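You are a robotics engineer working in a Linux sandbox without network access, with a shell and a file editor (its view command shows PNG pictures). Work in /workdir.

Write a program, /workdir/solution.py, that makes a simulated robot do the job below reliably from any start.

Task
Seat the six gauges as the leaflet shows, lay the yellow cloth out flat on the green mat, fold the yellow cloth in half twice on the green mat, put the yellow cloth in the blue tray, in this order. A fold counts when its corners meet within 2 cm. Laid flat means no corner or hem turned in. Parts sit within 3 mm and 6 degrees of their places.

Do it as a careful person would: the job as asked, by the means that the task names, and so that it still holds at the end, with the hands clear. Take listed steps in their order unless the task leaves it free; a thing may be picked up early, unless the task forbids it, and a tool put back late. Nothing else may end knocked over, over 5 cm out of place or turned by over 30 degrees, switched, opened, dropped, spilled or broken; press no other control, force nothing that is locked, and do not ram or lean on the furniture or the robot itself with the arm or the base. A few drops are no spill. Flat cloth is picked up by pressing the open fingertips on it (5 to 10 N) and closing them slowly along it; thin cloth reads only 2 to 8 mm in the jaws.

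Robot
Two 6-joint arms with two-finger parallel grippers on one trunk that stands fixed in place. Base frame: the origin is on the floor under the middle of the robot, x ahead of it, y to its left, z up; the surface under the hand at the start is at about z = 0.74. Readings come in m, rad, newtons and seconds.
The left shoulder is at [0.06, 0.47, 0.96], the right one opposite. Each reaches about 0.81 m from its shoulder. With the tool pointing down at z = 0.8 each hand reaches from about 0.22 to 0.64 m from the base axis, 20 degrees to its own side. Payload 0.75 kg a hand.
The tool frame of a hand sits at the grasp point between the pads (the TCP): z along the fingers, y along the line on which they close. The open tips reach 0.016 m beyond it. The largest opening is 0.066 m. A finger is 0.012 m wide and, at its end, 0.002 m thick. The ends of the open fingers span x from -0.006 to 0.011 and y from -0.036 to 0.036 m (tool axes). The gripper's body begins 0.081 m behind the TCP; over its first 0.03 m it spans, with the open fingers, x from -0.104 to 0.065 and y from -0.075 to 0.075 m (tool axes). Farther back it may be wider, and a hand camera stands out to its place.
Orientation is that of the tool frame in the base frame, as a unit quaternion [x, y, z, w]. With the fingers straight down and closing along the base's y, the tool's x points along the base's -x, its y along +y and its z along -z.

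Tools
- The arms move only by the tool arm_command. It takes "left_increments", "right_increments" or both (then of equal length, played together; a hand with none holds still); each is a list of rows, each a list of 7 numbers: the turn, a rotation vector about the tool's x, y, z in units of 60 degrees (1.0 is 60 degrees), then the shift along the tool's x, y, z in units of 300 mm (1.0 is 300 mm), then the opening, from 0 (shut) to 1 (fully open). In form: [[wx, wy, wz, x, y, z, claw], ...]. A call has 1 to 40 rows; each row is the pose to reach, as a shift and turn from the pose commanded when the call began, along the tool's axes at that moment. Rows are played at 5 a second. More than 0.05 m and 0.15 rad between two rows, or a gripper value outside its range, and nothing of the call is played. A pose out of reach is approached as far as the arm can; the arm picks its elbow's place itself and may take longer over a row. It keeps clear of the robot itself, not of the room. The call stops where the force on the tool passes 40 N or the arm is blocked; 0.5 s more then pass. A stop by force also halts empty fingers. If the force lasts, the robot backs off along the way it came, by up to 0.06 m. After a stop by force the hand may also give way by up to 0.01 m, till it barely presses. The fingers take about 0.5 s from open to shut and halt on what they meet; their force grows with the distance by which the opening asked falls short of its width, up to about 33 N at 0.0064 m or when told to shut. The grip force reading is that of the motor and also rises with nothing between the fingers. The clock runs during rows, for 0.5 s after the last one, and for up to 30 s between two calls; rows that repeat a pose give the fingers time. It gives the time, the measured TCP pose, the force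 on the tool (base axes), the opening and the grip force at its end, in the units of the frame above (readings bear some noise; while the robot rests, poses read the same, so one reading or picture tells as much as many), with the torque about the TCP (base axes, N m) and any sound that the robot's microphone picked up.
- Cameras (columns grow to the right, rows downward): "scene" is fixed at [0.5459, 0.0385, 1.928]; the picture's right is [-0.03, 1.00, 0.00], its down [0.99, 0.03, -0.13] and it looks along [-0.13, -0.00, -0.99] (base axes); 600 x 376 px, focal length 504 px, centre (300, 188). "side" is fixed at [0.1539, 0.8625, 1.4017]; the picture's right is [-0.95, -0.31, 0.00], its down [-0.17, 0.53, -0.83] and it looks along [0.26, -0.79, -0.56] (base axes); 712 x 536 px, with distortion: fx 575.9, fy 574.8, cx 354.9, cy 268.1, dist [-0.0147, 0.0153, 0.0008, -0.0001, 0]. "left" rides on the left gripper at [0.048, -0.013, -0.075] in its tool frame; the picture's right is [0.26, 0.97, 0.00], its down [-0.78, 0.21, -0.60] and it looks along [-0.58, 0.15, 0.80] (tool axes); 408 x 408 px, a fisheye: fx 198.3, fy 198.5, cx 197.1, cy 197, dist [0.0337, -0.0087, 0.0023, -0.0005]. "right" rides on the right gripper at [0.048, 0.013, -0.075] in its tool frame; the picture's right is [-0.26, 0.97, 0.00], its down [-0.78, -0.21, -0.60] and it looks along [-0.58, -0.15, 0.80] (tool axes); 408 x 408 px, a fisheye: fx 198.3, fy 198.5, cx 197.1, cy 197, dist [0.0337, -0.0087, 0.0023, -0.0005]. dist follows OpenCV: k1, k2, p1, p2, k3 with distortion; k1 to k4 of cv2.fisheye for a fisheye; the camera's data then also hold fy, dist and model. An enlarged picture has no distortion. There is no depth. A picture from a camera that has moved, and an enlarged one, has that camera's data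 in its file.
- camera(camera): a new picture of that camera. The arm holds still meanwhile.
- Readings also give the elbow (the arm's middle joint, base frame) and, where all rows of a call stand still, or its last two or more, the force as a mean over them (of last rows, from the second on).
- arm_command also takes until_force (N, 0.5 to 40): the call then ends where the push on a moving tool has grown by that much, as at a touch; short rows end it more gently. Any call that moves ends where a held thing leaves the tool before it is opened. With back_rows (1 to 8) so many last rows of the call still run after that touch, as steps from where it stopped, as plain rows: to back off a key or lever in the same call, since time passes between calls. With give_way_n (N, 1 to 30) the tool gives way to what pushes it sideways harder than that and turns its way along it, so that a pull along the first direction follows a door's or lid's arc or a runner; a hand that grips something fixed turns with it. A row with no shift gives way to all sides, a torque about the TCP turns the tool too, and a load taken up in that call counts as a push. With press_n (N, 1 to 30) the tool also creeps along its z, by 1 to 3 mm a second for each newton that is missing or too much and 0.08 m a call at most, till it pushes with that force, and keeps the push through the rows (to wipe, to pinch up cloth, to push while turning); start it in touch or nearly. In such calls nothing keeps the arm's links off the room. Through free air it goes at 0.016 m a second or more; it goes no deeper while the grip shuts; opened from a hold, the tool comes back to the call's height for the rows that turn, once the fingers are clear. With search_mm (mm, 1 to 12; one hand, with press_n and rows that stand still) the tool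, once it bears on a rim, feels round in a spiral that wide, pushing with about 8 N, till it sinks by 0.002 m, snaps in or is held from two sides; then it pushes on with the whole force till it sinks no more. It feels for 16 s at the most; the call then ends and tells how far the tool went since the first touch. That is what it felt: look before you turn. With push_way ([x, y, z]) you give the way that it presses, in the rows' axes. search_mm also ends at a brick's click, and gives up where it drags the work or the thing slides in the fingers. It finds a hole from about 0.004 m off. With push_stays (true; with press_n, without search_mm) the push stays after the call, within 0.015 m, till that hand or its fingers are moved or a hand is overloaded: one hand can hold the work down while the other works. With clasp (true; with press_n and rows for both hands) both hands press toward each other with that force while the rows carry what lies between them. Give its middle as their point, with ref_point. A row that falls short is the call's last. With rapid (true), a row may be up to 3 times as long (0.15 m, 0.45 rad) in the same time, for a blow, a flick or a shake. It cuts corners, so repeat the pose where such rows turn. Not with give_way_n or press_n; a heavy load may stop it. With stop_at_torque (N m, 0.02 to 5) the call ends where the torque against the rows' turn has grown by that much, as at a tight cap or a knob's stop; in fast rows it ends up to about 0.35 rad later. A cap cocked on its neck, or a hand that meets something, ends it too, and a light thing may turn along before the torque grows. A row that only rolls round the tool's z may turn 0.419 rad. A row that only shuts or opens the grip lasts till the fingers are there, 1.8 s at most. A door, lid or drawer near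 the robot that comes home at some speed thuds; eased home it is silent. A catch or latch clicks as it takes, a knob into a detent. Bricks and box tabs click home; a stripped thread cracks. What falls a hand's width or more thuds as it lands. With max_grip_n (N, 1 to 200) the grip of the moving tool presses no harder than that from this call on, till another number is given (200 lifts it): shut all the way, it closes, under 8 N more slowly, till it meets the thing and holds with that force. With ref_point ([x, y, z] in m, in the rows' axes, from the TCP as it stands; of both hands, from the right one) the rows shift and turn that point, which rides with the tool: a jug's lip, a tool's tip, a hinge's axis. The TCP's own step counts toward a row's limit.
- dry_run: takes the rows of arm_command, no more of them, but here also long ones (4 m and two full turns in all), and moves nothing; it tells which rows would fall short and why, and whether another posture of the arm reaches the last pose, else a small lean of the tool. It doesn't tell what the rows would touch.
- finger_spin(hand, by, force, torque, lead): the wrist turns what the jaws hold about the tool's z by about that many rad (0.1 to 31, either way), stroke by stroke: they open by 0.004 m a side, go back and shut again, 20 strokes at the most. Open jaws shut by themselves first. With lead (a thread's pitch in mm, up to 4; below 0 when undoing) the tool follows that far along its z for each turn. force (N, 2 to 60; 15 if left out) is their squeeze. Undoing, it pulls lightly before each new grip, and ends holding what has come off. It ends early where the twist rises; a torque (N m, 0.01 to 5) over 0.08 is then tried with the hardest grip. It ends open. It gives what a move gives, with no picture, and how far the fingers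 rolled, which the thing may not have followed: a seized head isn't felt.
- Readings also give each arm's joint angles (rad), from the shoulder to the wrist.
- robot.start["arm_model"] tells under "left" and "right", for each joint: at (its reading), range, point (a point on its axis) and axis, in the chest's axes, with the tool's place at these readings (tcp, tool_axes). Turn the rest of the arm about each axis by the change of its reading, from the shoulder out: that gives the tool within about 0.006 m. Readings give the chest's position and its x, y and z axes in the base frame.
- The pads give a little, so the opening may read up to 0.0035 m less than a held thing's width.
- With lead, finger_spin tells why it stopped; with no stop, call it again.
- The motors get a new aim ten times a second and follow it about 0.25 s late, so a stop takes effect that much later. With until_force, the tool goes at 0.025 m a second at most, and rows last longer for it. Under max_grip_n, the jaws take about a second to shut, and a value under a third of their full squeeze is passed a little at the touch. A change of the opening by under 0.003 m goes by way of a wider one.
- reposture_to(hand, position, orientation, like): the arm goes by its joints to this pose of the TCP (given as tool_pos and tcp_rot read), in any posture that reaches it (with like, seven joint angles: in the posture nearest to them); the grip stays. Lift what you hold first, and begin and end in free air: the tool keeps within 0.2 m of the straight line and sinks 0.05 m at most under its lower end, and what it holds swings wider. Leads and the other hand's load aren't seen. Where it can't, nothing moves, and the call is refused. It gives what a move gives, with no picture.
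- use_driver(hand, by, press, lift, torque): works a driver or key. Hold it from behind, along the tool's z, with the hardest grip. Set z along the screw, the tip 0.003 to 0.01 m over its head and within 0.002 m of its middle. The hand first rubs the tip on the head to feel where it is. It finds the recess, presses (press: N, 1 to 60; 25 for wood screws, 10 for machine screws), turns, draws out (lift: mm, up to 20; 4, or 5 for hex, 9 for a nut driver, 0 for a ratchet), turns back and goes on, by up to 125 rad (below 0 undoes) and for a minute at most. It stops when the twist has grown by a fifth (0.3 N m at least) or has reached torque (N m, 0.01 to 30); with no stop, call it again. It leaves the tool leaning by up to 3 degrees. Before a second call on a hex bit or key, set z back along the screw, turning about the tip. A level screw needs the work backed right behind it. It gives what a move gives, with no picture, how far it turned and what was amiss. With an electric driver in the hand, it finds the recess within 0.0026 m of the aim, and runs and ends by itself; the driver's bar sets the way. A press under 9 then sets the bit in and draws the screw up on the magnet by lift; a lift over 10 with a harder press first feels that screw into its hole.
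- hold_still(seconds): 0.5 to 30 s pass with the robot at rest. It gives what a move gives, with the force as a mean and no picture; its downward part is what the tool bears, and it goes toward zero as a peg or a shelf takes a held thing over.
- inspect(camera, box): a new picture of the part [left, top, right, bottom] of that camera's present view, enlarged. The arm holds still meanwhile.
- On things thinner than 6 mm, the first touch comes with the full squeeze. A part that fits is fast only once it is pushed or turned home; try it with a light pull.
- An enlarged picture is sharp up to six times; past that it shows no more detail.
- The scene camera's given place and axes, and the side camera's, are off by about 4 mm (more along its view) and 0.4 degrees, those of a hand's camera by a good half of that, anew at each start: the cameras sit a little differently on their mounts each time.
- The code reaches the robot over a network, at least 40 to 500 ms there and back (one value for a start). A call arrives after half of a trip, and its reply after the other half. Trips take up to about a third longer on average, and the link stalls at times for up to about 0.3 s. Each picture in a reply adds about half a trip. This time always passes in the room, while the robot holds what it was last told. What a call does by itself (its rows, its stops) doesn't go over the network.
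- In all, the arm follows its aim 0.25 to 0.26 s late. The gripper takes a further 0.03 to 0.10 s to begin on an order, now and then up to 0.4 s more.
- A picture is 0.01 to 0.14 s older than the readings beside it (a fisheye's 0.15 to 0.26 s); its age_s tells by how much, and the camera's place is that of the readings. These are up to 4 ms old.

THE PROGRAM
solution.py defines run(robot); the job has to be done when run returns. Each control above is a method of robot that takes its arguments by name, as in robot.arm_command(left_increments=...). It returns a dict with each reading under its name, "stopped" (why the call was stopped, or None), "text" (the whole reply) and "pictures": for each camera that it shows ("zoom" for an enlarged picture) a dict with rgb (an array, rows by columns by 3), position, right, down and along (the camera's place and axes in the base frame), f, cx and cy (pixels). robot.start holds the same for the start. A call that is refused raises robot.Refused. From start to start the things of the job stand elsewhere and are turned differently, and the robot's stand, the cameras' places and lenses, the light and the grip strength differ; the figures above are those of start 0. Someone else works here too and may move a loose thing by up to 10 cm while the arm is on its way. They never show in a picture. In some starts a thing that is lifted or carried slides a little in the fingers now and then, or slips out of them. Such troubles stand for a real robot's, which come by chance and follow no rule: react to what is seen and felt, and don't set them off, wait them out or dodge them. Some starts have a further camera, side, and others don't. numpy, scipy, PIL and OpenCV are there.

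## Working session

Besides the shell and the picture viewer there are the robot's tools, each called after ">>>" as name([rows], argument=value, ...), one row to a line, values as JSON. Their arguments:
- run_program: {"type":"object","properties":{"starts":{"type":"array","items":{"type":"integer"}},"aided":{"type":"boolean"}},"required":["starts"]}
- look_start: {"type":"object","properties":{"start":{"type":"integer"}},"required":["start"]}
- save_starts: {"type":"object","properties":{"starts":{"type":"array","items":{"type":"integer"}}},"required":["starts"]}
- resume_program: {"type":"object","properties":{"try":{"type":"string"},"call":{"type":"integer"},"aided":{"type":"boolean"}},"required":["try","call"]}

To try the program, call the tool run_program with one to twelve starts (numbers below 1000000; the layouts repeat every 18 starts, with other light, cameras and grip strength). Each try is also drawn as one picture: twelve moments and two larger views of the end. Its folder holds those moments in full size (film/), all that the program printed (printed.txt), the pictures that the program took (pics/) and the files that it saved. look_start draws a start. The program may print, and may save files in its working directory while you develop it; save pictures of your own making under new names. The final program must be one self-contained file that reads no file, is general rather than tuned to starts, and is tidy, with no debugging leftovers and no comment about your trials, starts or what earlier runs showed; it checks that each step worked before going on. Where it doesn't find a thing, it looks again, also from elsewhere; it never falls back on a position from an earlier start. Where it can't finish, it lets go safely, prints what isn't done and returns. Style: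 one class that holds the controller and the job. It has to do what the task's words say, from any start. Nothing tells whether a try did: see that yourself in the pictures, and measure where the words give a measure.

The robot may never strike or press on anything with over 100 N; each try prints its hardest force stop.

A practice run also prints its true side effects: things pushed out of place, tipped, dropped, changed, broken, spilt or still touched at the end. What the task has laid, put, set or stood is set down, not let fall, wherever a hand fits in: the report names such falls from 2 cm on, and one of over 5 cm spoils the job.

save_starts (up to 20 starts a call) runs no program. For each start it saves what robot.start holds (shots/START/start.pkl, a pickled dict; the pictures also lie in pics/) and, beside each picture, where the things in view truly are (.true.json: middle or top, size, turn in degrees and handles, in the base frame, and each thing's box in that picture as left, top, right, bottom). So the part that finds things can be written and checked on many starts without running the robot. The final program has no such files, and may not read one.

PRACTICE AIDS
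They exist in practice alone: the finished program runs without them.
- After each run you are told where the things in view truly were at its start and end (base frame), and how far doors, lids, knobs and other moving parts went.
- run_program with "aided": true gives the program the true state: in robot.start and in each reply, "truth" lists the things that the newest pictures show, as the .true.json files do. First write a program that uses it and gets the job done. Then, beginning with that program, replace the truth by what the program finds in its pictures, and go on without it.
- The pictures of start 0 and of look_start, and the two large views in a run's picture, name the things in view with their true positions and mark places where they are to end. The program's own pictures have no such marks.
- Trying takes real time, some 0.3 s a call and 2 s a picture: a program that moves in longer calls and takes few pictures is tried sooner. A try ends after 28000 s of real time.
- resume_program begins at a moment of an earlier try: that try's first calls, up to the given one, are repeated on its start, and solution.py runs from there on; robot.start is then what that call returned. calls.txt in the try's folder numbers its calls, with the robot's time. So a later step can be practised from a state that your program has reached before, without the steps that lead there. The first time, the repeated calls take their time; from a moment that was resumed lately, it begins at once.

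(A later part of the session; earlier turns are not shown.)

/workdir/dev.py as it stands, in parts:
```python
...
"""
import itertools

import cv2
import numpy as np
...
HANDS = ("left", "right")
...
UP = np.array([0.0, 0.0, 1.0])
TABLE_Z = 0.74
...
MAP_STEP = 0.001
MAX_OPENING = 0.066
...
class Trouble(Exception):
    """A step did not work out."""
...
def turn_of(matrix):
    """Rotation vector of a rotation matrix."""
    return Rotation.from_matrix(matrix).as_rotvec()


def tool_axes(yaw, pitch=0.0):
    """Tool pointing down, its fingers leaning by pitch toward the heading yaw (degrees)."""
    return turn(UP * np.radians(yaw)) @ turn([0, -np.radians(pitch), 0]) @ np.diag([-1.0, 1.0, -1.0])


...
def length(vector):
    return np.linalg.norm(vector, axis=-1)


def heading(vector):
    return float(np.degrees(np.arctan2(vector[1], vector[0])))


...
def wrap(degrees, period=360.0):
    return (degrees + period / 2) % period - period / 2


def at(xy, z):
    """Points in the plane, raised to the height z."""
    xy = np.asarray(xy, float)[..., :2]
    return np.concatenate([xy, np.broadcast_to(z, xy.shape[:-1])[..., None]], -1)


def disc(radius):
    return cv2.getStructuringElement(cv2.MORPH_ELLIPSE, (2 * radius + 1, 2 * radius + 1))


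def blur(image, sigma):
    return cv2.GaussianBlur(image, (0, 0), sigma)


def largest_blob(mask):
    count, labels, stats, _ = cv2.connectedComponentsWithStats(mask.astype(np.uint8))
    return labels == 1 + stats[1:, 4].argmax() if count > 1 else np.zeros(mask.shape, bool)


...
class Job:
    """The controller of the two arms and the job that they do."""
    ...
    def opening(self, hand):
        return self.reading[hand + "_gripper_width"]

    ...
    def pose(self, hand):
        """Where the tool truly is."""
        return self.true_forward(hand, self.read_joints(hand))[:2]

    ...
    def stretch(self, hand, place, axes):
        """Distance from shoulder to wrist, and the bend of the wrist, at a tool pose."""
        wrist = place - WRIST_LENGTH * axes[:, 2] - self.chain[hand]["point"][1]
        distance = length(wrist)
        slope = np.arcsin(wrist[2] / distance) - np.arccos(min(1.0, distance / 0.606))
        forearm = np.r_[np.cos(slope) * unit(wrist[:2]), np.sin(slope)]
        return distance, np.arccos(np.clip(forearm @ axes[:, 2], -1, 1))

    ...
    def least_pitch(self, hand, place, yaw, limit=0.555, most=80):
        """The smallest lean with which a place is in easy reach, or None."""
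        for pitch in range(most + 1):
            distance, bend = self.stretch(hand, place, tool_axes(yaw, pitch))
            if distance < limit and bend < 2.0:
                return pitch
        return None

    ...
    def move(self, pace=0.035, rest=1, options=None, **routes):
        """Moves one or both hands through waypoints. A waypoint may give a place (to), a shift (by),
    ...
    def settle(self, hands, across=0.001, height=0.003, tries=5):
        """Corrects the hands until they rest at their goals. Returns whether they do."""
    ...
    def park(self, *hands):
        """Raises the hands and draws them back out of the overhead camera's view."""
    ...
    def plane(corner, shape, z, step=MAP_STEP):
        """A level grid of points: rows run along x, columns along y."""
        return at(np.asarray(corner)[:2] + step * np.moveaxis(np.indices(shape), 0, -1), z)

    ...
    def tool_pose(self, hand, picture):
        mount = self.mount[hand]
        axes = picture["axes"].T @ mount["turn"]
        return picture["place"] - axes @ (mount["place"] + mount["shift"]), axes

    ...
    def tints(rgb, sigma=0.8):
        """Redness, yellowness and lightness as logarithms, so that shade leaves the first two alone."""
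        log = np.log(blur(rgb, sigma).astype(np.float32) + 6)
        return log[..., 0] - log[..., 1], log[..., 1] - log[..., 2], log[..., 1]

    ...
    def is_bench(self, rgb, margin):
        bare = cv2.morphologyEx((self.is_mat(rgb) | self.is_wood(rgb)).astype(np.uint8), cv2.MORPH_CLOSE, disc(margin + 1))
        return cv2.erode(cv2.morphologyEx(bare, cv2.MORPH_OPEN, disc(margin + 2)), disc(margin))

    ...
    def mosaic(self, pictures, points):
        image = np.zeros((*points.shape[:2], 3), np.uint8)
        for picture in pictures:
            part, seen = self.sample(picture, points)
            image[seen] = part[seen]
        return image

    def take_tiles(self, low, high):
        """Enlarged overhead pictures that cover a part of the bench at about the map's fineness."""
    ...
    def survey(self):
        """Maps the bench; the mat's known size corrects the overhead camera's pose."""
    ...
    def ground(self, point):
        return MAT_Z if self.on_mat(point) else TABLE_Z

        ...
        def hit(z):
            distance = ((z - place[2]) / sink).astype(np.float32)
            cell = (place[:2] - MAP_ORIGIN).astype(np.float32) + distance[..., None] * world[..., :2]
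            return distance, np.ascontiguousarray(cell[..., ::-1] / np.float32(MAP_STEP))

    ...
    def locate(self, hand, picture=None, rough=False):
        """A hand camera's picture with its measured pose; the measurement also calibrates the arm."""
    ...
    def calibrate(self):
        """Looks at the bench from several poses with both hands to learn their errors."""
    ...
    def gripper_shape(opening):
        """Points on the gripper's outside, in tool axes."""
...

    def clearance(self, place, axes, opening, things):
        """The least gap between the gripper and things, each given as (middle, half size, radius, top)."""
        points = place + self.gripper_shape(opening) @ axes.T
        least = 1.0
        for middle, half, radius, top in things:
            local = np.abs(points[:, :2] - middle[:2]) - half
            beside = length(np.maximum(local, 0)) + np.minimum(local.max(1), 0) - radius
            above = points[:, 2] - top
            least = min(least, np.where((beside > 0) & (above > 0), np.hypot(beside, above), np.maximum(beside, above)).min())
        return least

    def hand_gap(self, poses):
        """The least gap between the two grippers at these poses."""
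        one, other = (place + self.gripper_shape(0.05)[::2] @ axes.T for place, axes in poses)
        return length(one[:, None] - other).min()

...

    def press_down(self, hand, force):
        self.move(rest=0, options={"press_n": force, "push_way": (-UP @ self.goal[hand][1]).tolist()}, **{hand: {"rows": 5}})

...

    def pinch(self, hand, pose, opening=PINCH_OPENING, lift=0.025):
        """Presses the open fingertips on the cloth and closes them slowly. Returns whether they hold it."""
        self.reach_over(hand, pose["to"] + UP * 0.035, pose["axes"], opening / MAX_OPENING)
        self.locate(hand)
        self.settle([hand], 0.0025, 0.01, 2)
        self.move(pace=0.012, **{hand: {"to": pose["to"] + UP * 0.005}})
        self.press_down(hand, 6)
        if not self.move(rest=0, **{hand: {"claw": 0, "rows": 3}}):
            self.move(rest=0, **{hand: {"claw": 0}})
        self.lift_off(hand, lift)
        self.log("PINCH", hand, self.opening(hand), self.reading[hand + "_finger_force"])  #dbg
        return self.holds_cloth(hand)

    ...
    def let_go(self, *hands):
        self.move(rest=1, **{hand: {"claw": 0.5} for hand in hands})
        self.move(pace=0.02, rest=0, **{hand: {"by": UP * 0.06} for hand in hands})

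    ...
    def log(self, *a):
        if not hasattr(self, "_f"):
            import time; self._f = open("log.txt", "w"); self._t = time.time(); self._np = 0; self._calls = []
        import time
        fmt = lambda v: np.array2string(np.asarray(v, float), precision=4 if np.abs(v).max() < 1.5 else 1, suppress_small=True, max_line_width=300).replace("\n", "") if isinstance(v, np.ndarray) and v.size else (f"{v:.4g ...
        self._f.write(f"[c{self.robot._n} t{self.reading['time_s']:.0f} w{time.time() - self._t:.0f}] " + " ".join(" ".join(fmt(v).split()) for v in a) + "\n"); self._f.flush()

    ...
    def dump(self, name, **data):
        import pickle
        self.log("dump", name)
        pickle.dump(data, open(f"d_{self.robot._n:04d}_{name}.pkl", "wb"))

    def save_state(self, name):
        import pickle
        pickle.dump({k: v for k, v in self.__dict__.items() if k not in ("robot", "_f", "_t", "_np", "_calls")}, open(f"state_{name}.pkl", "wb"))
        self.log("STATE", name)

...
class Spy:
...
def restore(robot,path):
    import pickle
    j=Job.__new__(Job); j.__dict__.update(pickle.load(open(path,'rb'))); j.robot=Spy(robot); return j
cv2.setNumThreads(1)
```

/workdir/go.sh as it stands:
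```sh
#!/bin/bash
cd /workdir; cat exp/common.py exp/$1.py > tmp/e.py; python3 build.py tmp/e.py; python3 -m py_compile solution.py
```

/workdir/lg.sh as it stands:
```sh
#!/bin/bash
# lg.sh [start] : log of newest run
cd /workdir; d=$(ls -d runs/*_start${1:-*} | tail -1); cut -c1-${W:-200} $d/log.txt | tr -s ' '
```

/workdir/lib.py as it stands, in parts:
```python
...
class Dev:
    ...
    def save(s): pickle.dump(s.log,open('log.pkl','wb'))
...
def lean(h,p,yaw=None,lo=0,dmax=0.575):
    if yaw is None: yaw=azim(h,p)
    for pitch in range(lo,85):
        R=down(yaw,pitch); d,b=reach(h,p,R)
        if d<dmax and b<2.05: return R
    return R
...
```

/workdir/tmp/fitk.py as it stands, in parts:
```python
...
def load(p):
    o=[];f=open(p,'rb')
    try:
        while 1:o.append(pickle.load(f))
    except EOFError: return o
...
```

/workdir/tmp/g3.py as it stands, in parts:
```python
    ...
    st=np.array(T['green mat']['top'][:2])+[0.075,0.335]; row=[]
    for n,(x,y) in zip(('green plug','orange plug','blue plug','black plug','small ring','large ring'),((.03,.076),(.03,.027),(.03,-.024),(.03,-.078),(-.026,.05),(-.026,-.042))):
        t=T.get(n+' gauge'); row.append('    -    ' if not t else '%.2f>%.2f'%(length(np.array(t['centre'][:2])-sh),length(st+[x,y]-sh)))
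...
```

```bash
cd /workdir && python3 - <<'E'
import re
p='src/p3_room.py'; s=open(p).read()
a=s.index('    def clearance'); b=s.index('    def hand_gap')
s=s[:a]+'''    def clearance(self, place, axes, opening, posts):
        """The least gap between the gripper and upright posts, each given as (x, y, radius, top)."""
        points, posts = place + self.gripper_shape(opening) @ axes.T, np.reshape(posts, (-1, 4))
        posts = posts[length(posts[:, :2] - place[:2]) < 0.25]
        points = points[points[:, 2] < posts[:, 3].max(initial=0) + 0.03]
        beside = length(points[:, None, :2] - posts[:, :2]) - posts[:, 2]
        above = points[:, 2:] - posts[:, 3]
        return np.where((beside > 0) & (above > 0), np.hypot(beside, above), np.maximum(beside, above)).min(initial=0.03)

'''+s[b:]
open(p,'w').write(s)
p='src/p1_arm.py'; s=open(p).read()
s=s.replace("if distance < limit and bend < 2.0:","if distance < limit and 0.4 < bend < 2.0:")
open(p,'w').write(s)
E
cat > src/p4_gauges.py <<'E'
#BEGIN CONSTANTS
STAND_TOP = 0.77
PEG_TOP = 0.784
Gauge = namedtuple("Gauge", "name radius height bore seat seat_radius seat_z")
GAUGES = (Gauge("green plug", 0.010, 0.076, 0, (0.030, 0.076), 0.0105, 0.75),
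          Gauge("orange plug", 0.012, 0.076, 0, (0.030, 0.028), 0.0125, 0.75),
          Gauge("blue plug", 0.014, 0.076, 0, (0.030, -0.022), 0.0145, 0.75),
          Gauge("black plug", 0.016, 0.076, 0, (0.030, -0.074), 0.0165, 0.75),
          Gauge("small ring", 0.0215, 0.016, 0.009, (-0.025, 0.048), 0.0086, STAND_TOP),
          Gauge("large ring", 0.0265, 0.020, 0.014, (-0.025, -0.044), 0.0136, STAND_TOP))
PAD = np.array([0.002, 0.0, 0.007])
#END CONSTANTS
    # ---------------------------------------------------------------- seeing the gauges

    @staticmethod
    def edge_field(image):
        """Edges as complex numbers with their direction doubled, about 1 strong along their ridge."""
        down, across = np.gradient(np.log(blur(image.astype(np.float32), 1.0) + 10), axis=(0, 1))
        field = ((down + 1j * across) ** 2).sum(-1)
        return field / (cv2.dilate(np.abs(field).astype(np.float32), disc(3)) + 0.02 ** 2)

    def is_steel(self, rgb):
        red, yellow, light = self.tints(rgb)
        return (red > -0.2) & (red < 0.11) & (yellow < 0.15) & (yellow > -0.3) & (light > 4.3)

    def find_circle(self, pictures, guess, reach, z, radii, steel=None, step=0.0005, avoid=()):
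        """The best place near a guess for concentric level circles with, perhaps, a band of steel: place and score."""
        half = np.ceil((np.ones(2) * reach + max(radii)) / step).astype(int) + 4
        points = self.plane(np.asarray(guess)[:2] - half * step, 2 * half + 1, z, step)
        image = self.mosaic(pictures, points)
        field = self.edge_field(image)
        size = int(max(radii) / step) + 2
        offset = np.arange(-size, size + 1)[:, None] + 1j * np.arange(-size, size + 1)
        rings = sum(np.clip(1 - np.abs(np.abs(offset) - radius / step), 0, 1) for radius in radii)
        kernel = rings / rings.sum() * np.exp(2j * np.angle(offset))
        score = sum(cv2.filter2D(part(field).astype(np.float32), -1, part(kernel)) for part in (np.real, np.imag))
        if steel:
            band = (np.abs(offset) * step > steel[0]) & (np.abs(offset) * step < steel[1])
            score *= cv2.filter2D(self.is_steel(image).astype(np.float32), -1, band / band.sum())
        score[(np.abs(points[..., :2] - guess[:2]) > reach).any(-1)] = 0
        for middle, radius in avoid:
            score[length(points[..., :2] - middle[:2]) < radius] = 0
        row, column = np.clip(np.unravel_index(score.argmax(), score.shape), 1, np.array(score.shape) - 2)
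        near = np.s_[row - 1:row + 2, column - 1:column + 2]
        weight = (score[near] - score[near].min() + 1e-9) ** 2
        return (points[near][..., :2] * weight[..., None]).sum((0, 1)) / weight.sum(), float(score.max())

    def find_gauge(self, pictures, gauge, guess, reach, foot_z, **more):
        """Where a gauge stands, going by its top face: place and score."""
        radii = [gauge.radius, gauge.bore] if gauge.bore else [gauge.radius]
        steel = (max(gauge.bore + 0.002, 0.65 * gauge.radius), gauge.radius - 0.0012)
        return self.find_circle(pictures, guess, reach, foot_z + gauge.height, radii, steel, **more)

    def find_seat(self, pictures, gauge, guess, reach):
        return self.find_circle(pictures, guess, reach, PEG_TOP if gauge.bore else STAND_TOP, [gauge.seat_radius])

E
python3 - <<'E'
p='/workdir/src/p0_head.py'; s=open(p).read()
s=s.replace("import itertools\n","import itertools\nfrom collections import namedtuple\n"); open(p,'w').write(s)
E
python3 build.py; cat > tmp/g4.py <<'E'
import pickle,sys,numpy as np,cv2,json,glob,time
sys.path.insert(0,'/workdir')
from dev import *
for d in sorted(glob.glob('runs/*/')):
    fs=sorted(glob.glob(d+'state_*.pkl'))
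    if not fs or d[5:8] not in ('008','013','019'): continue
    s=int(d.split('start')[1][:-1])
    j=Job.__new__(Job); j.__dict__.update(pickle.load(open(fs[0],'rb')))
    T={t['name']:t for f in glob.glob(f'shots/{s}/pics/000_*.true.json') for t in json.load(open(f))['things']}
    off=j.mat-T['green mat']['top'][:2]; out=[]; t0=time.time()
    for g in GAUGES:
        c,sc=j.find_gauge(j.tiles,g,j.mat+[-0.03,0.34],np.array([0.22,0.31]),TABLE_Z,step=0.001)
        c2,sc2=j.find_gauge(j.tiles,g,j.mat+[-0.03,0.34],np.array([0.22,0.31]),TABLE_Z,step=0.001,avoid=[(c,0.003)])
        t=T.get(g.name+' gauge'); out.append('%s %.2f/%.2f'%(np.round((c-off-t['centre'][:2])*1e3,1) if t else '?',sc,sc2))
    print(s,*out,round(time.time()-t0,1))
E
python3 tmp/g4.py
```

```text
4 [0.8 1.1] 0.80/0.35 [0.1 0.7] 0.58/0.41 [0.3 0.7] 0.70/0.49 [0.6 0.6] 0.57/0.38 [0.3 0.9] 0.78/0.26 [-0.1  0.8] 0.81/0.23 2.2
0 [-0.3  0.1] 0.76/0.36 [-0.6  0.7] 0.63/0.36 [-0.3  0.4] 0.67/0.45 [-0.3  0.4] 0.65/0.50 [ 0.3 -0.3] 0.79/0.25 [0.  0.5] 0.77/0.23 2.2
1 [-1.  -0.3] 0.69/0.34 [-1.2 -0.1] 0.71/0.34 [-0.6  0.9] 0.71/0.34 [-1.1  0.7] 0.71/0.36 [-0.7 -0.4] 0.70/0.23 [-0.9  0.4] 0.74/0.23 2.0
2 [-0.3 -0.1] 0.74/0.33 [-0.9  0.6] 0.68/0.35 [-0.1  0.5] 0.72/0.36 [ 0.  -0.1] 0.67/0.29 [-0.3 -0.1] 0.77/0.22 [-0.1  0.4] 0.80/0.21 2.5
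4 [0.8 1.1] 0.80/0.35 [0.1 0.7] 0.58/0.41 [0.3 0.7] 0.70/0.49 [0.6 0.6] 0.57/0.39 [0.3 0.9] 0.78/0.26 [-0.1  0.8] 0.81/0.23 2.2
5 [1.4 0.2] 0.68/0.38 [1.1 1.3] 0.75/0.32 [1.8 0.6] 0.59/0.35 [1.7 1.3] 0.68/0.30 [2. 1.] 0.70/0.25 [1.4 0.3] 0.71/0.22 2.0
```

```bash
cd /workdir && cat >> src/p4_gauges.py <<'E'
    def find_stand(self, pictures):
        """Finds the six seats, each by its hole or peg or by the gauge that sits there."""
        points = self.plane(self.mat + [-0.22, 0.04], (215, 300), STAND_TOP, 0.002)
        red, yellow, light = self.tints(self.mosaic(pictures, points))
        brown = ((red > 0.1) & (yellow < 0.3) & (light < 4.7) & (light > 3.7)).astype(np.uint8)
        brown = largest_blob(cv2.morphologyEx(brown, cv2.MORPH_OPEN, disc(2)))
        if brown.sum() * 0.002 ** 2 < 0.006:
            raise Trouble("the gauge stand is not in view")
        middle, size, angle = cv2.minAreaRect(points[brown][:, :2].astype(np.float32))
        layout = np.array([complex(*gauge.seat) for gauge in GAUGES])
        best = 0, None, None
        for flip in (0, 180):
            spin = np.exp(1j * np.radians(wrap(angle + 90 * (size[0] > size[1]), 180) + flip))
            seats, weights = complex(*middle) + spin * layout, np.ones(len(GAUGES))
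            for reach in (0.012, 0.003):
                guesses = np.c_[seats.real, seats.imag]
                found = [max(self.find_seat(pictures, gauge, guess, reach),
                             self.find_gauge(pictures, gauge, guess, reach, gauge.seat_z), key=lambda hit: hit[1])
                         for gauge, guess in zip(GAUGES, guesses)]
                marks, scores = np.array([complex(*place) for place, _ in found]), np.array([score for _, score in found])
                for _ in range(6):
                    shift = np.average(layout, weights=weights), np.average(marks, weights=weights)
                    spin = np.exp(1j * np.angle((weights * np.conj(layout - shift[0]) * (marks - shift[1])).sum()))
                    seats = shift[1] + spin * (layout - shift[0])
                    weights = scores ** 2 / (1 + (np.abs(seats - marks) / 0.001) ** 2) + 1e-6
            best = max(best, (weights.mean(), seats, marks), key=lambda fit: fit[0])
        self.log("stand", best[0], np.abs(best[1] - best[2]) * 1e3)  #dbg
        if best[0] < 0.15:
            raise Trouble("the holes and pegs of the gauge stand are not in view")
        self.seats = {gauge: np.array([seat.real, seat.imag]) for gauge, seat in zip(GAUGES, best[1])}

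    def look_at_gauges(self, pictures=None):
        """Finds from above the stand, the gauges that stand upright, and the outlines of everything else."""
        low, high = self.mat + [-0.22, 0.04], self.mat + [0.21, 0.64]
        if pictures is None:
            self.park(*HANDS)
            pictures = [self.take("scene")] + self.take_tiles(low, high)
        self.dump("gauges", pictures=pictures, mat=self.mat, truth=self.robot._last.get("truth"))  #dbg
        self.find_stand(pictures)
        self.seated = [gauge for gauge in self.seated
                       if self.find_gauge(pictures, gauge, self.seats[gauge], 0.002, gauge.seat_z)[1] > 0.4]
        self.places = {gauge: self.seats[gauge] for gauge in self.seated}
        for least in (0.65, 0.55, 0.45):
            for gauge in [gauge for gauge in GAUGES[::-1] if gauge not in self.places]:
                taken = [(place, other.radius + gauge.radius - 0.003) for other, place in self.places.items()]
                place, score = self.find_gauge(pictures, gauge, (low + high) / 2, (high - low) / 2, TABLE_Z,
                                               step=MAP_STEP, avoid=taken)
                if score > least:
                    self.places[gauge] = place
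        points = self.plane(low, ((high - low) / 0.002).astype(int), TABLE_Z + 0.01, 0.002)
        things = 1 - self.is_bench(self.mosaic(pictures, points), 0)
        things = cv2.morphologyEx(things, cv2.MORPH_OPEN, disc(2))
        self.outlines = points[things > cv2.erode(things, disc(1))][::2, :2]
        self.log("gauges", {g.name: np.round(p, 4).tolist() for g, p in self.places.items()}, len(self.outlines))  #dbg

    def posts(self, but=None):
        """The things around the stand as upright posts, leaving out one gauge."""
        outlines = self.outlines
        if but in self.places:
            outlines = outlines[length(outlines - self.places[but]) > but.radius + 0.008]
        posts = [(*place, gauge.radius, gauge.height + (gauge.seat_z if gauge in self.seated else TABLE_Z))
                 for gauge, place in self.places.items() if gauge != but]
        return np.array(posts + [(*point, 0.001, STAND_TOP) for point in outlines])

    # ---------------------------------------------------------------- handling the gauges

    @staticmethod
    def grip_place(gauge, foot, axes):
        """Where the tool is when it holds a gauge whose foot is at this point."""
        return foot + UP * (0.0135 if gauge.bore else gauge.height - 0.007) - axes @ PAD

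    def grip_yaw(self, gauge, foot, pitch, posts):
        """The best heading for the hand at a gauge with its foot at this point: cost and heading."""
        bearing, best = self.bearing("left", foot), (np.inf, None)
        for swing in sorted(range(-130, 131, 10), key=abs):
            axes = tool_axes(bearing + swing, pitch)
            place = self.grip_place(gauge, foot, axes)
            distance, bend = self.stretch("left", place, axes)
            cost = 0.1 * abs(swing) + 300 * max(0, 0.28 - distance) + 300 * max(0, distance - 0.54)
            if cost < best[0] and 0.2 < distance < 0.57 and 0.4 < bend < 2.0:
                gap = self.clearance(place, axes, min(MAX_OPENING, 2 * gauge.radius + 0.016), posts)
                cost += 3000 * max(0, 0.01 - gap) + 1000 * (gap < 0.002)
                best = min(best, (cost, bearing + swing))
        return best

    def plan_transfer(self, gauge):
        """Orientations of the hand for taking a gauge and for seating it, with the same lean."""
        posts, plans = self.posts(but=gauge), []
        for pitch in range(14, 43, 4):
            take = self.grip_yaw(gauge, at(self.places[gauge], TABLE_Z), pitch, posts)
            put = self.grip_yaw(gauge, at(self.seats[gauge], gauge.seat_z), pitch, posts[posts[:, 3] > STAND_TOP])
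            plans.append((take[0] + put[0] + 0.3 * pitch, pitch, take[1], put[1]))
        cost, pitch, take, put = min(plans)
        self.log("plan", gauge.name, cost, pitch, take, put)  #dbg
        if not np.isfinite(cost):
            raise Trouble(f"the {gauge.name} gauge is out of reach")
        return tool_axes(take, pitch), tool_axes(put, pitch)

    def pick_gauge(self, gauge, axes):
        """Grips a gauge that stands on the bench. Returns its foot in the tool's axes."""
        foot = at(self.places[gauge], self.ground(self.places[gauge]))
        claw = min(1.0, (2 * gauge.radius + 0.016) / MAX_OPENING)
        self.reach_over("left", self.grip_place(gauge, foot, axes) + UP * 0.045, axes, claw)
        picture = self.locate("left")
        place, score = self.find_gauge([picture], gauge, foot[:2], 0.012, foot[2])
        self.log("hover", gauge.name, (place - foot[:2]) * 1e3, score); self.dump("hover", picture=picture, gauge=gauge.name, foot=foot)  #dbg
        if score < 0.4:
            raise Trouble(f"the {gauge.name} gauge is no longer where it stood")
        foot[:2] = place
        grip = self.grip_place(gauge, foot, axes)
        self.move(pace=0.015, left={"to": grip + UP * 0.028})
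        self.settle(["left"], 0.0015, 0.004, 3)
        self.move(pace=0.012, left={"to": grip})
        self.settle(["left"], 0.001, 0.002, 3)
        place, axes = self.pose("left")
        self.move(rest=0, left={"claw": 0})
        self.log("GRIP", gauge.name, self.opening("left"), (foot - place) @ axes * 1e3, (self.pose("left")[0] - place) * 1e3)  #dbg
        if abs(self.opening("left") - 2 * gauge.radius + 0.0015) > 0.003:
            raise Trouble(f"the fingers missed the {gauge.name} gauge")
        return (foot - place) @ axes * [1, 0, 1]

    def seat_gauge(self, gauge):
        take, put = self.plan_transfer(gauge)
        foot = self.pick_gauge(gauge, take)
        rim = PEG_TOP if gauge.bore else STAND_TOP
        seat = self.seats[gauge]
        self.move(pace=0.03, left=[{"to": at(self.places[gauge], 0.84) - take @ foot},
                                   {"to": at(seat, 0.84) - put @ foot, "axes": put},
                                   {"to": at(seat, rim + 0.03) - put @ foot}])
        picture = self.locate("left")
        self.dump("carry", picture=picture, gauge=gauge.name, foot=foot, seat=seat, tool=self.tool_pose("left", picture))  #dbg
        self.move(pace=0.015, left={"to": at(seat, rim + 0.007) - put @ foot})
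        self.settle(["left"], 0.0006, 0.002, 4)
        picture = self.locate("left")
        self.dump("above", picture=picture, gauge=gauge.name, foot=foot, seat=seat, tool=self.tool_pose("left", picture))  #dbg
        self.settle(["left"], 0.0006, 0.003, 4)
        self.move(rest=0, options={"press_n": 6, "search_mm": 4, "push_way": (-UP @ put).tolist()}, left={"rows": 3})
        place, axes = self.pose("left")
        self.log("SEATED", gauge.name, (place + axes @ foot - at(seat, gauge.seat_z)) * 1e3, np.degrees(turn_of(axes @ put.T)))  #dbg
        self.move(rest=0, left={"claw": min(1.0, (2 * gauge.radius + 0.014) / MAX_OPENING)})
        self.lift_off("left", 0.06)
        picture = self.locate("left")
        place, score = self.find_gauge([picture], gauge, seat, 0.004, gauge.seat_z)
        self.log("check", gauge.name, (place - seat) * 1e3, score); self.dump("after", picture=picture, gauge=gauge.name, seat=seat)  #dbg
        self.seated.append(gauge)
        self.places[gauge] = seat

E
cat >> src/init.txt <<'E'
        self.seats, self.places, self.seated, self.outlines = {}, {}, [], None
E
python3 - <<'E'
p='/workdir/src/p5_cloth.py'; s=open(p).read()
a=s.index('    def press_down'); b=s.index('    def pinch(')
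s=s[:a]+s[b:]; open(p,'w').write(s)
p='/workdir/src/p3_room.py'; s=open(p).read()
s+='''    def press_down(self, hand, force, **more):
        push = {"press_n": force, "push_way": (-UP @ self.goal[hand][1]).tolist(), **more}
        self.move(rest=0, options=push, **{hand: {"rows": 5}})

    def lift_off(self, hand, height):
        """Lifts a hand after pressing, which has shifted the motors' aim by an unknown amount."""
        self.move(pace=0.012, **{hand: {"by": UP * height}})
        place, axes = self.aim[hand]
        miss = self.pose(hand)[0] - self.goal[hand][0]
        self.aim[hand], self.goal[hand] = (place + miss, axes), self.goal[hand]

    def reach_over(self, hand, place, axes, claw):
        """Brings a hand down to a pose from above."""
        now, now_axes = self.goal[hand]
        route = [{"to": at(now, max(now[2], 0.88)), "claw": claw}] if now[2] < 0.88 and length((place - now)[:2]) > 0.05 else []
        if length((place - now)[:2]) > 0.05:
            route.append({"to": at(place, max(place[2], 0.89)), "axes": axes, "claw": claw})
        self.move(**{hand: route + [{"to": place, "axes": axes, "claw": claw}]})

'''
open(p,'w').write(s)
E
cat > exp/e11.py <<'E'
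def run(robot):
    j=Job(Spy(robot)); j.log('go'); j.survey(); j.calibrate(); j.look_at_gauges(j.tiles); j.park('right'); j.save_state('g0')
    for g in GAUGES:
        try: j.seat_gauge(g)
        except Trouble as e:
            j.log('TROUBLE',e); j.let_go('left')
    j.look_at_gauges(); j.save_state('g6')
E
./go.sh e11; cat > tmp/g5.py <<'E'
import pickle,sys,numpy as np,cv2,json,glob,time
sys.path.insert(0,'/workdir')
from dev import *
for s in (1,2,4,5):
    j=Job.__new__(Job); j.__dict__.update(pickle.load(open(f'runs/019_start{s}/state_n0.pkl','rb'))); j.seated=[]
    j.log=lambda *a: print(*a); j.dump=lambda *a,**k:0; j.robot=type('R',(),{'_last':{}})
    t=time.time(); j.look_at_gauges(j.tiles); print(time.time()-t)
    for g in GAUGES: j.plan_transfer(g)
    print(time.time()-t)
E
python3 tmp/g5.py | cut -c1-150 | head -24
```

```text
stand 0.49339464067120103 [0.16863362 0.17619167 0.10436957 0.12289641 0.17030266 0.32455785]
gauges {'large ring': [0.5249, 0.5083], 'small ring': [0.3711, 0.4175], 'black plug': [0.4687, 0.4466], 'blue plug': [0.4291, 0.5658], 'orange plug': 
1.3842732906341553
plan green plug 4.2 14 -40.425366841149604 -3.929185279850634
plan orange plug 9.2 14 -78.058181850777 -8.815219158178826
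plan blue plug 4.2 14 14.548653235355602 -13.769052763978289
plan black plug 4.778073251820766 14 -3.2768062346769913 -18.70580048472345
plan small ring 10.2 14 -69.58238527055804 -7.53869665168966
plan large ring 12.2 14 -75.29162248404614 -17.5400750139359
2.1865651607513428
stand 0.5447148653443953 [0.09601901 0.03366416 0.07375774 0.09853861 0.10286107 0.02667899]
gauges {'large ring': [0.3788, 0.1079], 'small ring': [0.4145, 0.3434], 'black plug': [0.3199, 0.2134], 'blue plug': [0.4238, 0.2529], 'orange plug': 
1.7068400382995605
plan green plug 4.2 14 -58.26720591332396 -20.86126531022499
plan orange plug 4.2 14 -28.412239845312996 -25.460870929574355
plan blue plug 4.2 14 -30.838651952075843 -29.904617708268596
plan black plug 9.6 22 -74.65699824781063 -34.14011432051953
plan small ring 13.2 14 -109.67472197855446 -26.104776091753873
plan large ring 7.11276688107822 14 -68.65890868678379 -34.776427067474906
2.616183042526245
stand 0.6039004258056961 [0.11145233 0.06548123 0.10701131 0.06738652 0.16671607 0.1003619 ]
gauges {'large ring': [0.5209, 0.2345], 'small ring': [0.5254, 0.3166], 'blue plug': [0.4664, 0.4504], 'green plug': [0.5499, 0.4068], 'black plug': [
1.8264262676239014
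plan green plug 6.718619310729306 22 -7.352356894594201 -8.534194580469379
```

>>> run_program(starts=[1,5,10], aided=true)

```text
start 1: the program crashed; ended at 24 s after 19 calls; force stops 0; side effects: none; picture: runs/020_start1/film.png
truly, at the start (base frame, m): green plug gauge middle [0.341, 0.231, 0.778], turned -74.0 degrees; orange plug gauge middle [0.33, 0.326, 0.778], turned -102.0 degrees; blue plug gauge middle [0.43, 0.564, 0.778], turned 67.0 degrees; black plug gauge middle [0.47, 0.445, 0.778], turned -1.0 degrees; small ring gauge middle [0.372, 0.417, 0.748], turned -155.0 degrees; large ring gauge middle [0.526, 0.507, 0.75], turned 5.0 degrees; yellow cloth middle [0.414, -0.378, 0.759], its own corners [[0.354, -0.329, 0.765], [0.393, -0.428, 0.742], [0.354, -0.422, 0.741], [0.449, -0.274, 0.741]], 19% lying open; green mat top [0.511, 0.02, 0.743], turned 90.0 degrees; cloth tray top [0.636, -0.315, 0.744], turned -90.0 degrees; gauge stand middle [0.586, 0.355, 0.762], turned -90.0 degrees
truly, at the end (base frame, m): green plug gauge middle [0.341, 0.231, 0.778], turned -74.0 degrees; orange plug gauge middle [0.33, 0.326, 0.778], turned -102.0 degrees; blue plug gauge middle [0.43, 0.564, 0.778], turned 67.0 degrees; black plug gauge middle [0.47, 0.445, 0.778], turned -1.0 degrees; small ring gauge middle [0.372, 0.417, 0.748], turned -155.0 degrees; large ring gauge middle [0.526, 0.507, 0.75], turned 5.0 degrees; yellow cloth middle [0.414, -0.378, 0.759], its own corners [[0.354, -0.329, 0.765], [0.393, -0.428, 0.742], [0.354, -0.422, 0.741], [0.449, -0.274, 0.741]], 19% lying open; green mat top [0.511, 0.02, 0.743], turned 90.0 degrees; cloth tray top [0.636, -0.315, 0.744], turned -90.0 degrees; gauge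 stand middle [0.586, 0.355, 0.762], turned -90.0 degrees
Traceback (most recent call last):
  File "solution.py", line 1202, in run
    j=Job(Spy(robot)); j.log('go'); j.survey(); j.calibrate(); j.look_at_gauges(j.tiles); j.park('right'); j.save_state('g0')
                                                                                                           ~~~~~~~~~~~~^^^^^^
  File "solution.py", line 1128, in save_state
    pickle.dump({k: v for k, v in self.__dict__.items() if k not in ("robot", "_f", "_t", "_np", "_calls")}, open(f"state_{name}.pkl", "wb"))
    ~~~~~~~~~~~^^^^^^^^^^^^^^^^^^^^^^^^^^^^^^^^^^^^^^^^^^^^^^^^^^^^^^^^^^^^^^^^^^^^^^^^^^^^^^^^^^^^^^^^^^^^^^^^^^^^^^^^^^^^^^^^^^^^^^^^^^^^^^
_pickle.PicklingError: Can't pickle <class '<run_path>.Gauge'>: import of module '<run_path>' failed

start 5: the program crashed; ended at 25 s after 19 calls; force stops 0; side effects: none; picture: runs/020_start5/film.png
truly, at the start (base frame, m): green plug gauge middle [0.396, 0.424, 0.778], turned -175.0 degrees; orange plug gauge middle [0.29, 0.345, 0.778], turned 66.0 degrees; blue plug gauge middle [0.466, 0.57, 0.778], turned 43.0 degrees; black plug gauge middle [0.312, 0.459, 0.778], turned 74.0 degrees; small ring gauge middle [0.324, 0.541, 0.748], turned 170.0 degrees; large ring gauge middle [0.391, 0.348, 0.75], turned -123.0 degrees; yellow cloth middle [0.32, -0.278, 0.762], its own corners [[0.28, -0.208, 0.763], [0.29, -0.348, 0.742], [0.268, -0.312, 0.785], [0.363, -0.171, 0.741]], 21% lying open; green mat top [0.461, 0.07, 0.743], turned 90.0 degrees; cloth tray top [0.586, -0.265, 0.744], turned -90.0 degrees; gauge stand middle [0.536, 0.405, 0.762], turned -90.0 degrees; blue tray middle [0.586, -0.265, 0.755], turned -90.0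 degrees; knurled spindle nut middle [0.506, 0.64, 0.749], turned -90.0 degrees
truly, at the end (base frame, m): green plug gauge middle [0.396, 0.424, 0.778], turned -175.0 degrees; orange plug gauge middle [0.29, 0.345, 0.778], turned 66.0 degrees; blue plug gauge middle [0.466, 0.57, 0.778], turned 43.0 degrees; black plug gauge middle [0.312, 0.459, 0.778], turned 74.0 degrees; small ring gauge middle [0.324, 0.541, 0.748], turned 170.0 degrees; large ring gauge middle [0.391, 0.348, 0.75], turned -123.0 degrees; yellow cloth middle [0.32, -0.278, 0.762], its own corners [[0.28, -0.208, 0.763], [0.29, -0.348, 0.742], [0.268, -0.312, 0.785], [0.363, -0.171, 0.741]], 21% lying open; green mat top [0.461, 0.07, 0.743], turned 90.0 degrees; cloth tray top [0.586, -0.265, 0.744], turned -90.0 degrees; gauge stand middle [0.536, 0.405, 0.762], turned -90.0 degrees
Traceback (most recent call last):
  File "solution.py", line 1202, in run
    j=Job(Spy(robot)); j.log('go'); j.survey(); j.calibrate(); j.look_at_gauges(j.tiles); j.park('right'); j.save_state('g0')
                                                                                                           ~~~~~~~~~~~~^^^^^^
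  File "solution.py", line 1128, in save_state
    pickle.dump({k: v for k, v in self.__dict__.items() if k not in ("robot", "_f", "_t", "_np", "_calls")}, open(f"state_{name}.pkl", "wb"))
    ~~~~~~~~~~~^^^^^^^^^^^^^^^^^^^^^^^^^^^^^^^^^^^^^^^^^^^^^^^^^^^^^^^^^^^^^^^^^^^^^^^^^^^^^^^^^^^^^^^^^^^^^^^^^^^^^^^^^^^^^^^^^^^^^^^^^^^^^^
_pickle.PicklingError: Can't pickle <class '<run_path>.Gauge'>: import of module '<run_path>' failed

start 10: the program crashed; ended at 21 s after 19 calls; force stops 0; side effects: none; picture: runs/020_start10/film.png
truly, at the start (base frame, m): green plug gauge middle [0.439, 0.33, 0.778], turned -18.0 degrees; orange plug gauge middle [0.383, 0.235, 0.778], turned 7.0 degrees; blue plug gauge middle [0.54, 0.399, 0.778], turned 71.0 degrees; black plug gauge middle [0.468, 0.26, 0.778], turned 7.0 degrees; small ring gauge middle [0.485, 0.468, 0.748], turned 75.0 degrees; large ring gauge middle [0.53, 0.251, 0.75], turned 88.0 degrees; yellow cloth middle [0.457, -0.421, 0.761], its own corners [[0.392, -0.425, 0.773], [0.47, -0.495, 0.742], [0.448, -0.486, 0.743], [0.451, -0.3, 0.741]], 21% lying open; green mat top [0.561, -0.03, 0.743], turned 90.0 degrees; cloth tray top [0.686, -0.365, 0.744], turned -90.0 degrees; gauge stand middle [0.636, 0.305, 0.762], turned -90.0 degrees; blue tray middle [0.686, -0.365, 0.755], turned -90.0 degrees
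truly, at the end (base frame, m): green plug gauge middle [0.439, 0.33, 0.778], turned -18.0 degrees; orange plug gauge middle [0.383, 0.235, 0.778], turned 7.0 degrees; blue plug gauge middle [0.54, 0.399, 0.778], turned 71.0 degrees; black plug gauge middle [0.468, 0.26, 0.778], turned 7.0 degrees; small ring gauge middle [0.485, 0.468, 0.748], turned 75.0 degrees; large ring gauge middle [0.53, 0.251, 0.75], turned 88.0 degrees; yellow cloth middle [0.457, -0.421, 0.761], its own corners [[0.392, -0.425, 0.773], [0.47, -0.495, 0.742], [0.448, -0.486, 0.743], [0.451, -0.3, 0.741]], 21% lying open; green mat top [0.561, -0.03, 0.743], turned 90.0 degrees; cloth tray top [0.686, -0.365, 0.744], turned -90.0 degrees; gauge stand middle [0.636, 0.305, 0.762], turned -90.0 degrees; blue tray middle [0.686, -0.365, 0.755], turned -90.0 degrees; leaflet middle [0.864, 0.035, 0.873], turned -90.0 degrees
Traceback (most recent call last):
  File "solution.py", line 1202, in run
    j=Job(Spy(robot)); j.log('go'); j.survey(); j.calibrate(); j.look_at_gauges(j.tiles); j.park('right'); j.save_state('g0')
                                                               ~~~~~~~~~~~~~~~~^^^^^^^^^
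  File "solution.py", line 843, in look_at_gauges
    self.find_stand(pictures)
    ~~~~~~~~~~~~~~~^^^^^^^^^^
  File "solution.py", line 833, in find_stand
    raise Trouble("the holes and pegs of the gauge stand are not in view")
<run_path>.Trouble: the holes and pegs of the gauge stand are not in view
```

```bash
cd /workdir && python3 - <<'E'
s=open('build.py').read()
s=s.replace("j.robot=Spy(robot); return j\n","j.robot=Spy(robot)\n    j.seated=[Gauge(*g) for g in getattr(j,'seated',[])]\n    for k in ('seats','places'): setattr(j,k,{Gauge(*g):v for g,v in getattr(j,k,{}).items()})\n    return j\nimport copyreg; copyreg.pickle(Gauge,lambda g:(tuple,(tuple(g),)))\n")
open('build.py','w').write(s)
E
./go.sh e11; grep stand runs/020*/log.txt; cat > tmp/off.py <<'E'
import pickle,sys,numpy as np,cv2,json,glob,time
sys.path.insert(0,'/workdir')
from dev import *
from PIL import Image
def blank(quiet=False):
    j=Job.__new__(Job); j.__dict__.update(pickle.load(open('/workdir/runs/019_start1/state_n0.pkl','rb'))); j.seated=[]
    j.log=(lambda *a: 0) if quiet else (lambda *a: print(*[np.round(v,2) if isinstance(v,(np.ndarray,float)) else v for v in a])); j.dump=lambda *a,**k:0; j.robot=type('R',(),{'_last':{}}); return j
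def L(f): return pickle.load(open(f,'rb'))
def show(ims,cols,w=None,name='sheet'):
    ims=[np.asarray(i) if np.ndim(i)==3 else np.dstack([np.clip(np.asarray(i,float)*255,0,255).astype(np.uint8)]*3) for i in ims]
    if w: ims=[cv2.resize(i,(w,int(i.shape[0]*w/i.shape[1])),interpolation=cv2.INTER_AREA if w<i.shape[1] else cv2.INTER_CUBIC) for i in ims]
    H=max(i.shape[0] for i in ims); W=max(i.shape[1] for i in ims); T=np.zeros((H*-(-len(ims)//cols),W*cols,3),np.uint8)
    for n,i in enumerate(ims): T[n//cols*H:n//cols*H+i.shape[0],n%cols*W:n%cols*W+i.shape[1]]=i
    Image.fromarray(T).save(f'/workdir/tmp/{name}.png')
E
cat > tmp/g6.py <<'E'
from off import *
j=blank(); D=L(glob.glob('runs/020_start10/d_*gauges.pkl')[0]); j.mat=D['mat']
points = j.plane(j.mat + [-0.22, 0.04], (215, 300), STAND_TOP, 0.002); im=j.mosaic(D['pictures'],points)
red, yellow, light = j.tints(im); brown = ((red > 0.1) & (yellow < 0.3) & (light < 4.7) & (light > 3.7))
print(im[148,147],im[60,250],im[100,20]); show([im,brown],2,500)
E
python3 tmp/g6.py
```

```text
runs/020_start1/log.txt:[c18 t19 w22] stand 0.4944 [0.1616 0.1752 0.102 0.1167 0.1701 0.3214]
runs/020_start10/log.txt:[c19 t20 w23] stand 0.03416 [0.6 1. 1.7 7.7 4. 6.2]
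runs/020_start5/log.txt:[c18 t19 w22] stand 0.3839 [0.3604 0.2359 0.107 0.145 0.1646 0.1403]
[128 106  98] [203 172 135] [ 79 120  97]
```

View /workdir/tmp/sheet.png

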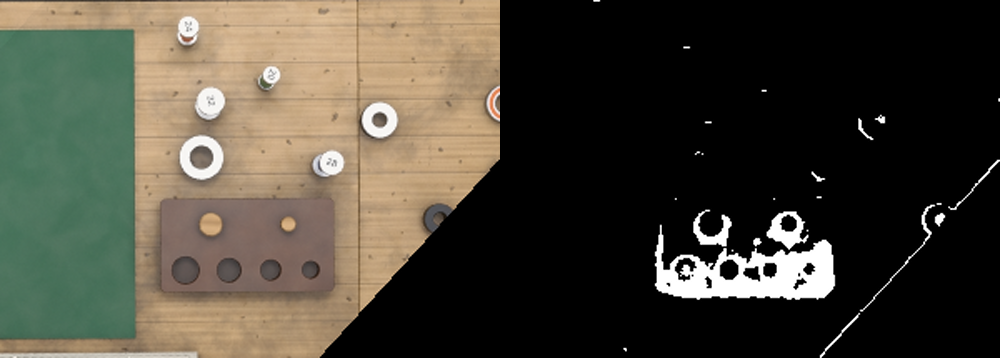

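```bash
cd /workdir && sed -i 's/brown = ((red > 0.1) & (yellow < 0.3) & (light < 4.7) & (light > 3.7))/brown = ((red > 0.06) \& (red > yellow) \& (light < 5.05) \& (light > 3.6))/' src/p4_gauges.py && ./go.sh e11 && cat > tmp/g6.py <<'E'
from off import *
j=blank(); ims=[]
S=[L(f) for f in glob.glob('runs/020*/d_*gauges.pkl')]+[dict(pictures=d['tiles'],mat=d['mat']) for d in map(L,['runs/019_start2/state_n0.pkl','runs/019_start4/state_n0.pkl','runs/013_start0/state_lay1.pkl'])]
for D in S:
    j.mat=D['mat']; j.find_stand(D['pictures'])
E
python3 tmp/g6.py
```

```text
stand 0.38 [0.36 0.24 0.11 0.15 0.16 0.15]
stand 0.43 [0.11 0.08 0.12 0.24 0.14 0.23]
stand 0.49 [0.16 0.18 0.1  0.12 0.17 0.32]
stand 0.54 [0.1  0.03 0.07 0.1  0.1  0.03]
stand 0.6 [0.11 0.07 0.11 0.07 0.17 0.1 ]
stand 0.46 [0.12 0.11 0.04 0.03 0.14 0.14]
```

>>> run_program(starts=[10], aided=true)

```text
start 10: the program ran to its end; ended at 295 s after 156 calls; force stops 1, the hardest at 40 N; side effects: none; picture: runs/021_start10/film.png
truly, at the start (base frame, m): green plug gauge middle [0.439, 0.33, 0.778], turned -18.0 degrees; orange plug gauge middle [0.383, 0.235, 0.778], turned 7.0 degrees; blue plug gauge middle [0.54, 0.399, 0.778], turned 71.0 degrees; black plug gauge middle [0.468, 0.26, 0.778], turned 7.0 degrees; small ring gauge middle [0.485, 0.468, 0.748], turned 75.0 degrees; large ring gauge middle [0.53, 0.251, 0.75], turned 88.0 degrees; yellow cloth middle [0.457, -0.421, 0.761], its own corners [[0.392, -0.425, 0.773], [0.47, -0.495, 0.742], [0.448, -0.486, 0.743], [0.451, -0.3, 0.741]], 21% lying open; green mat top [0.561, -0.03, 0.743], turned 90.0 degrees; cloth tray top [0.686, -0.365, 0.744], turned -90.0 degrees; gauge stand middle [0.636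, 0.305, 0.762], turned -90.0 degrees; blue tray middle [0.686, -0.365, 0.755], turned -90.0 degrees
truly, at the end (base frame, m): green plug gauge middle [0.676, 0.38, 0.808], turned -1.0 degrees; orange plug gauge middle [0.641, 0.324, 0.78], turned 106.0 degrees; blue plug gauge middle [0.657, 0.268, 0.784], turned -169.0 degrees; black plug gauge middle [0.741, 0.255, 0.756], turned -163.0 degrees; small ring gauge middle [0.611, 0.354, 0.778], turned 65.0 degrees; large ring gauge middle [0.611, 0.262, 0.78], turned 92.0 degrees; yellow cloth middle [0.457, -0.421, 0.761], its own corners [[0.392, -0.425, 0.773], [0.47, -0.495, 0.742], [0.448, -0.486, 0.743], [0.451, -0.3, 0.741]], 21% lying open; green mat top [0.561, -0.03, 0.743], turned 90.0 degrees; cloth tray top [0.686, -0.365, 0.744], turned -90.0 degrees
```

```bash
cd /workdir && W=330 ./lg.sh | sed -n '22,62p' | grep -v dump
```

```text
[c20 t26 w27] STATE g0
[c20 t26 w27] plan green plug 8.428 18 -20.58 -8.399
[c21 t28 w28] mv 8 l:[0.436,0.328,0.862] e[1.1,-0.7,1.1] F[2,-1,6] w36.0 g0.1
[c22 t28 w29] locate left 0.88 [-0.9471 -0.0587 0.2793] [-0.0601 -0.0161 -0.1315]
[c22 t28 w29] hover green plug [-0.4659 0.0453] 0.7296
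[c23 t30 w30] mv 3 l:[0.435,0.329,0.846] e[0.8,-0.6,1.8] F[2,-1,6] w36.0 g0.0
[c24 t32 w31] mv 4 l:[0.436,0.328,0.818] e[1.2,-0.9,1.8] F[3,-2,6] w36.0 g0.0
[c25 t33 w32] mv 2 l:[0.433,0.33,0.816] e[-1.4,1.0,-0.1] F[0,1,2] w36.0 g0.0
[c26 t34 w33] mv 2 l:[0.434,0.329,0.816] e[-0.0,0.0,-0.1] F[-2,0,4] w36.0 g0.2
[c27 t35 w33] mv 1 l:[0.434,0.328,0.816] e[-0.5,-1.1,-0.2] F[-2,1,2] w18.8 g29.0
[c27 t35 w33] GRIP green plug 0.0188 [23.4 -0. 72.4] [-0.4387 -1.0974 -0.0651]
[c28 t39 w37] mv 15 l:[0.662,0.381,0.871] e[-0.2,0.3,-4.8] F[5,-1,5] w18.8 g29.2
[c29 t39 w38] locate left 0.84 [ 0.8438 0.8681 -0.4336] [-0.0633 0.1321 -0.0485]
[c30 t41 w39] mv 3 l:[0.662,0.382,0.849] e[-0.2,0.8,-3.9] F[6,0,4] w18.8 g28.7
[c31 t42 w40] mv 2 l:[0.661,0.381,0.846] e[-1.9,0.0,-7.1] F[24,-4,-4] w18.8 g29.0
[c32 t43 w41] mv 2 l:[0.661,0.38,0.851] e[-1.9,-0.8,-2.6] F[-2,0,-10] w18.8 g28.7
[c33 t44 w42] mv 2 l:[0.663,0.38,0.854] e[0.1,-0.8,0.9] F[2,0,-9] w18.8 g29.6
[c34 t45 w43] mv 2 l:[0.663,0.38,0.855] e[0.2,-0.6,1.8] F[2,0,-9] w18.8 g29.1
[c35 t45 w44] locate left 0.8 [-0.0678 0.0959 -0.7399] [ 0.0501 -0.0827 0.0026]
[c36 t65 w64] mv 3 l:[0.673,0.381,0.842] e[10.6,-0.2,-11.1] F[-23,1,8] w17.0 g28.6 {'press_n': 6, 'search_mm': 4, 'push_way': [0.3090169943749474, 0.0, 0.9510565162951535]} the left tool went since the first touch: [0.003, 0.0001, -0.0039]
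[c36 t65 w64] SEATED green plug [14.9 -1.2 16. ] [-0.7 -3.3 -0.1]
[c37 t66 w65] mv 1 l:[0.671,0.386,0.83] e[8.3,5.1,-22.9] F[-14,2,2] w34.0 g0.1
[c38 t68 w66] mv 6 l:[0.666,0.388,0.874] e[3.4,6.8,-39.5] F[-2,0,-8] w34.0 g0.0
[c39 t68 w67] locate left 0.85 [0.2332 0.4595 0.1851] [-0.0967 0.0775 -0.0208]
[c39 t68 w67] check green plug [-3.4 3.3] 0.001362
[c39 t68 w67] plan orange plug 16.7 26 -66.52 7.199
[c40 t72 w70] mv 13 l:[0.381,0.235,0.864] e[1.9,1.0,2.4] F[2,0,6] w39.6 g0.1
[c41 t72 w71] locate left 0.83 [-0.515 -0.4516 0.3228] [-0.1729 -0.0254 0.0418]
[c41 t72 w71] hover orange plug [0.0328 0.2256] 0.6463
[c42 t75 w72] mv 3 l:[0.381,0.235,0.846] e[2.5,-0.1,2.3] F[3,0,6] w39.6 g0.0
[c43 t76 w73] mv 2 l:[0.379,0.235,0.845] e[-0.4,0.1,0.8] F[5,-2,-4] w39.6 g0.1
[c44 t77 w74] mv 4 l:[0.378,0.234,0.813] e[-0.8,-0.8,-3.1] F[4,0,5] w39.6 g0.1
[c45 t78 w74] mv 2 l:[0.377,0.234,0.813] e[-1.8,-0.4,-2.9] F[6,-6,-7] w39.6 g0.0
[c46 t80 w75] mv 2 l:[0.379,0.236,0.815] e[0.5,1.0,-1.3] F[10,-7,-7] w39.6 g0.1
[c47 t81 w76] mv 2 l:[0.379,0.235,0.816] e[-0.2,0.5,-0.5] F[-4,1,-6] w39.6 g0.0
[c48 t82 w77] mv 1 l:[0.379,0.235,0.816] e[-0.1,0.7,-0.0] F[-1,1,-4] w22.8 g28.8
```

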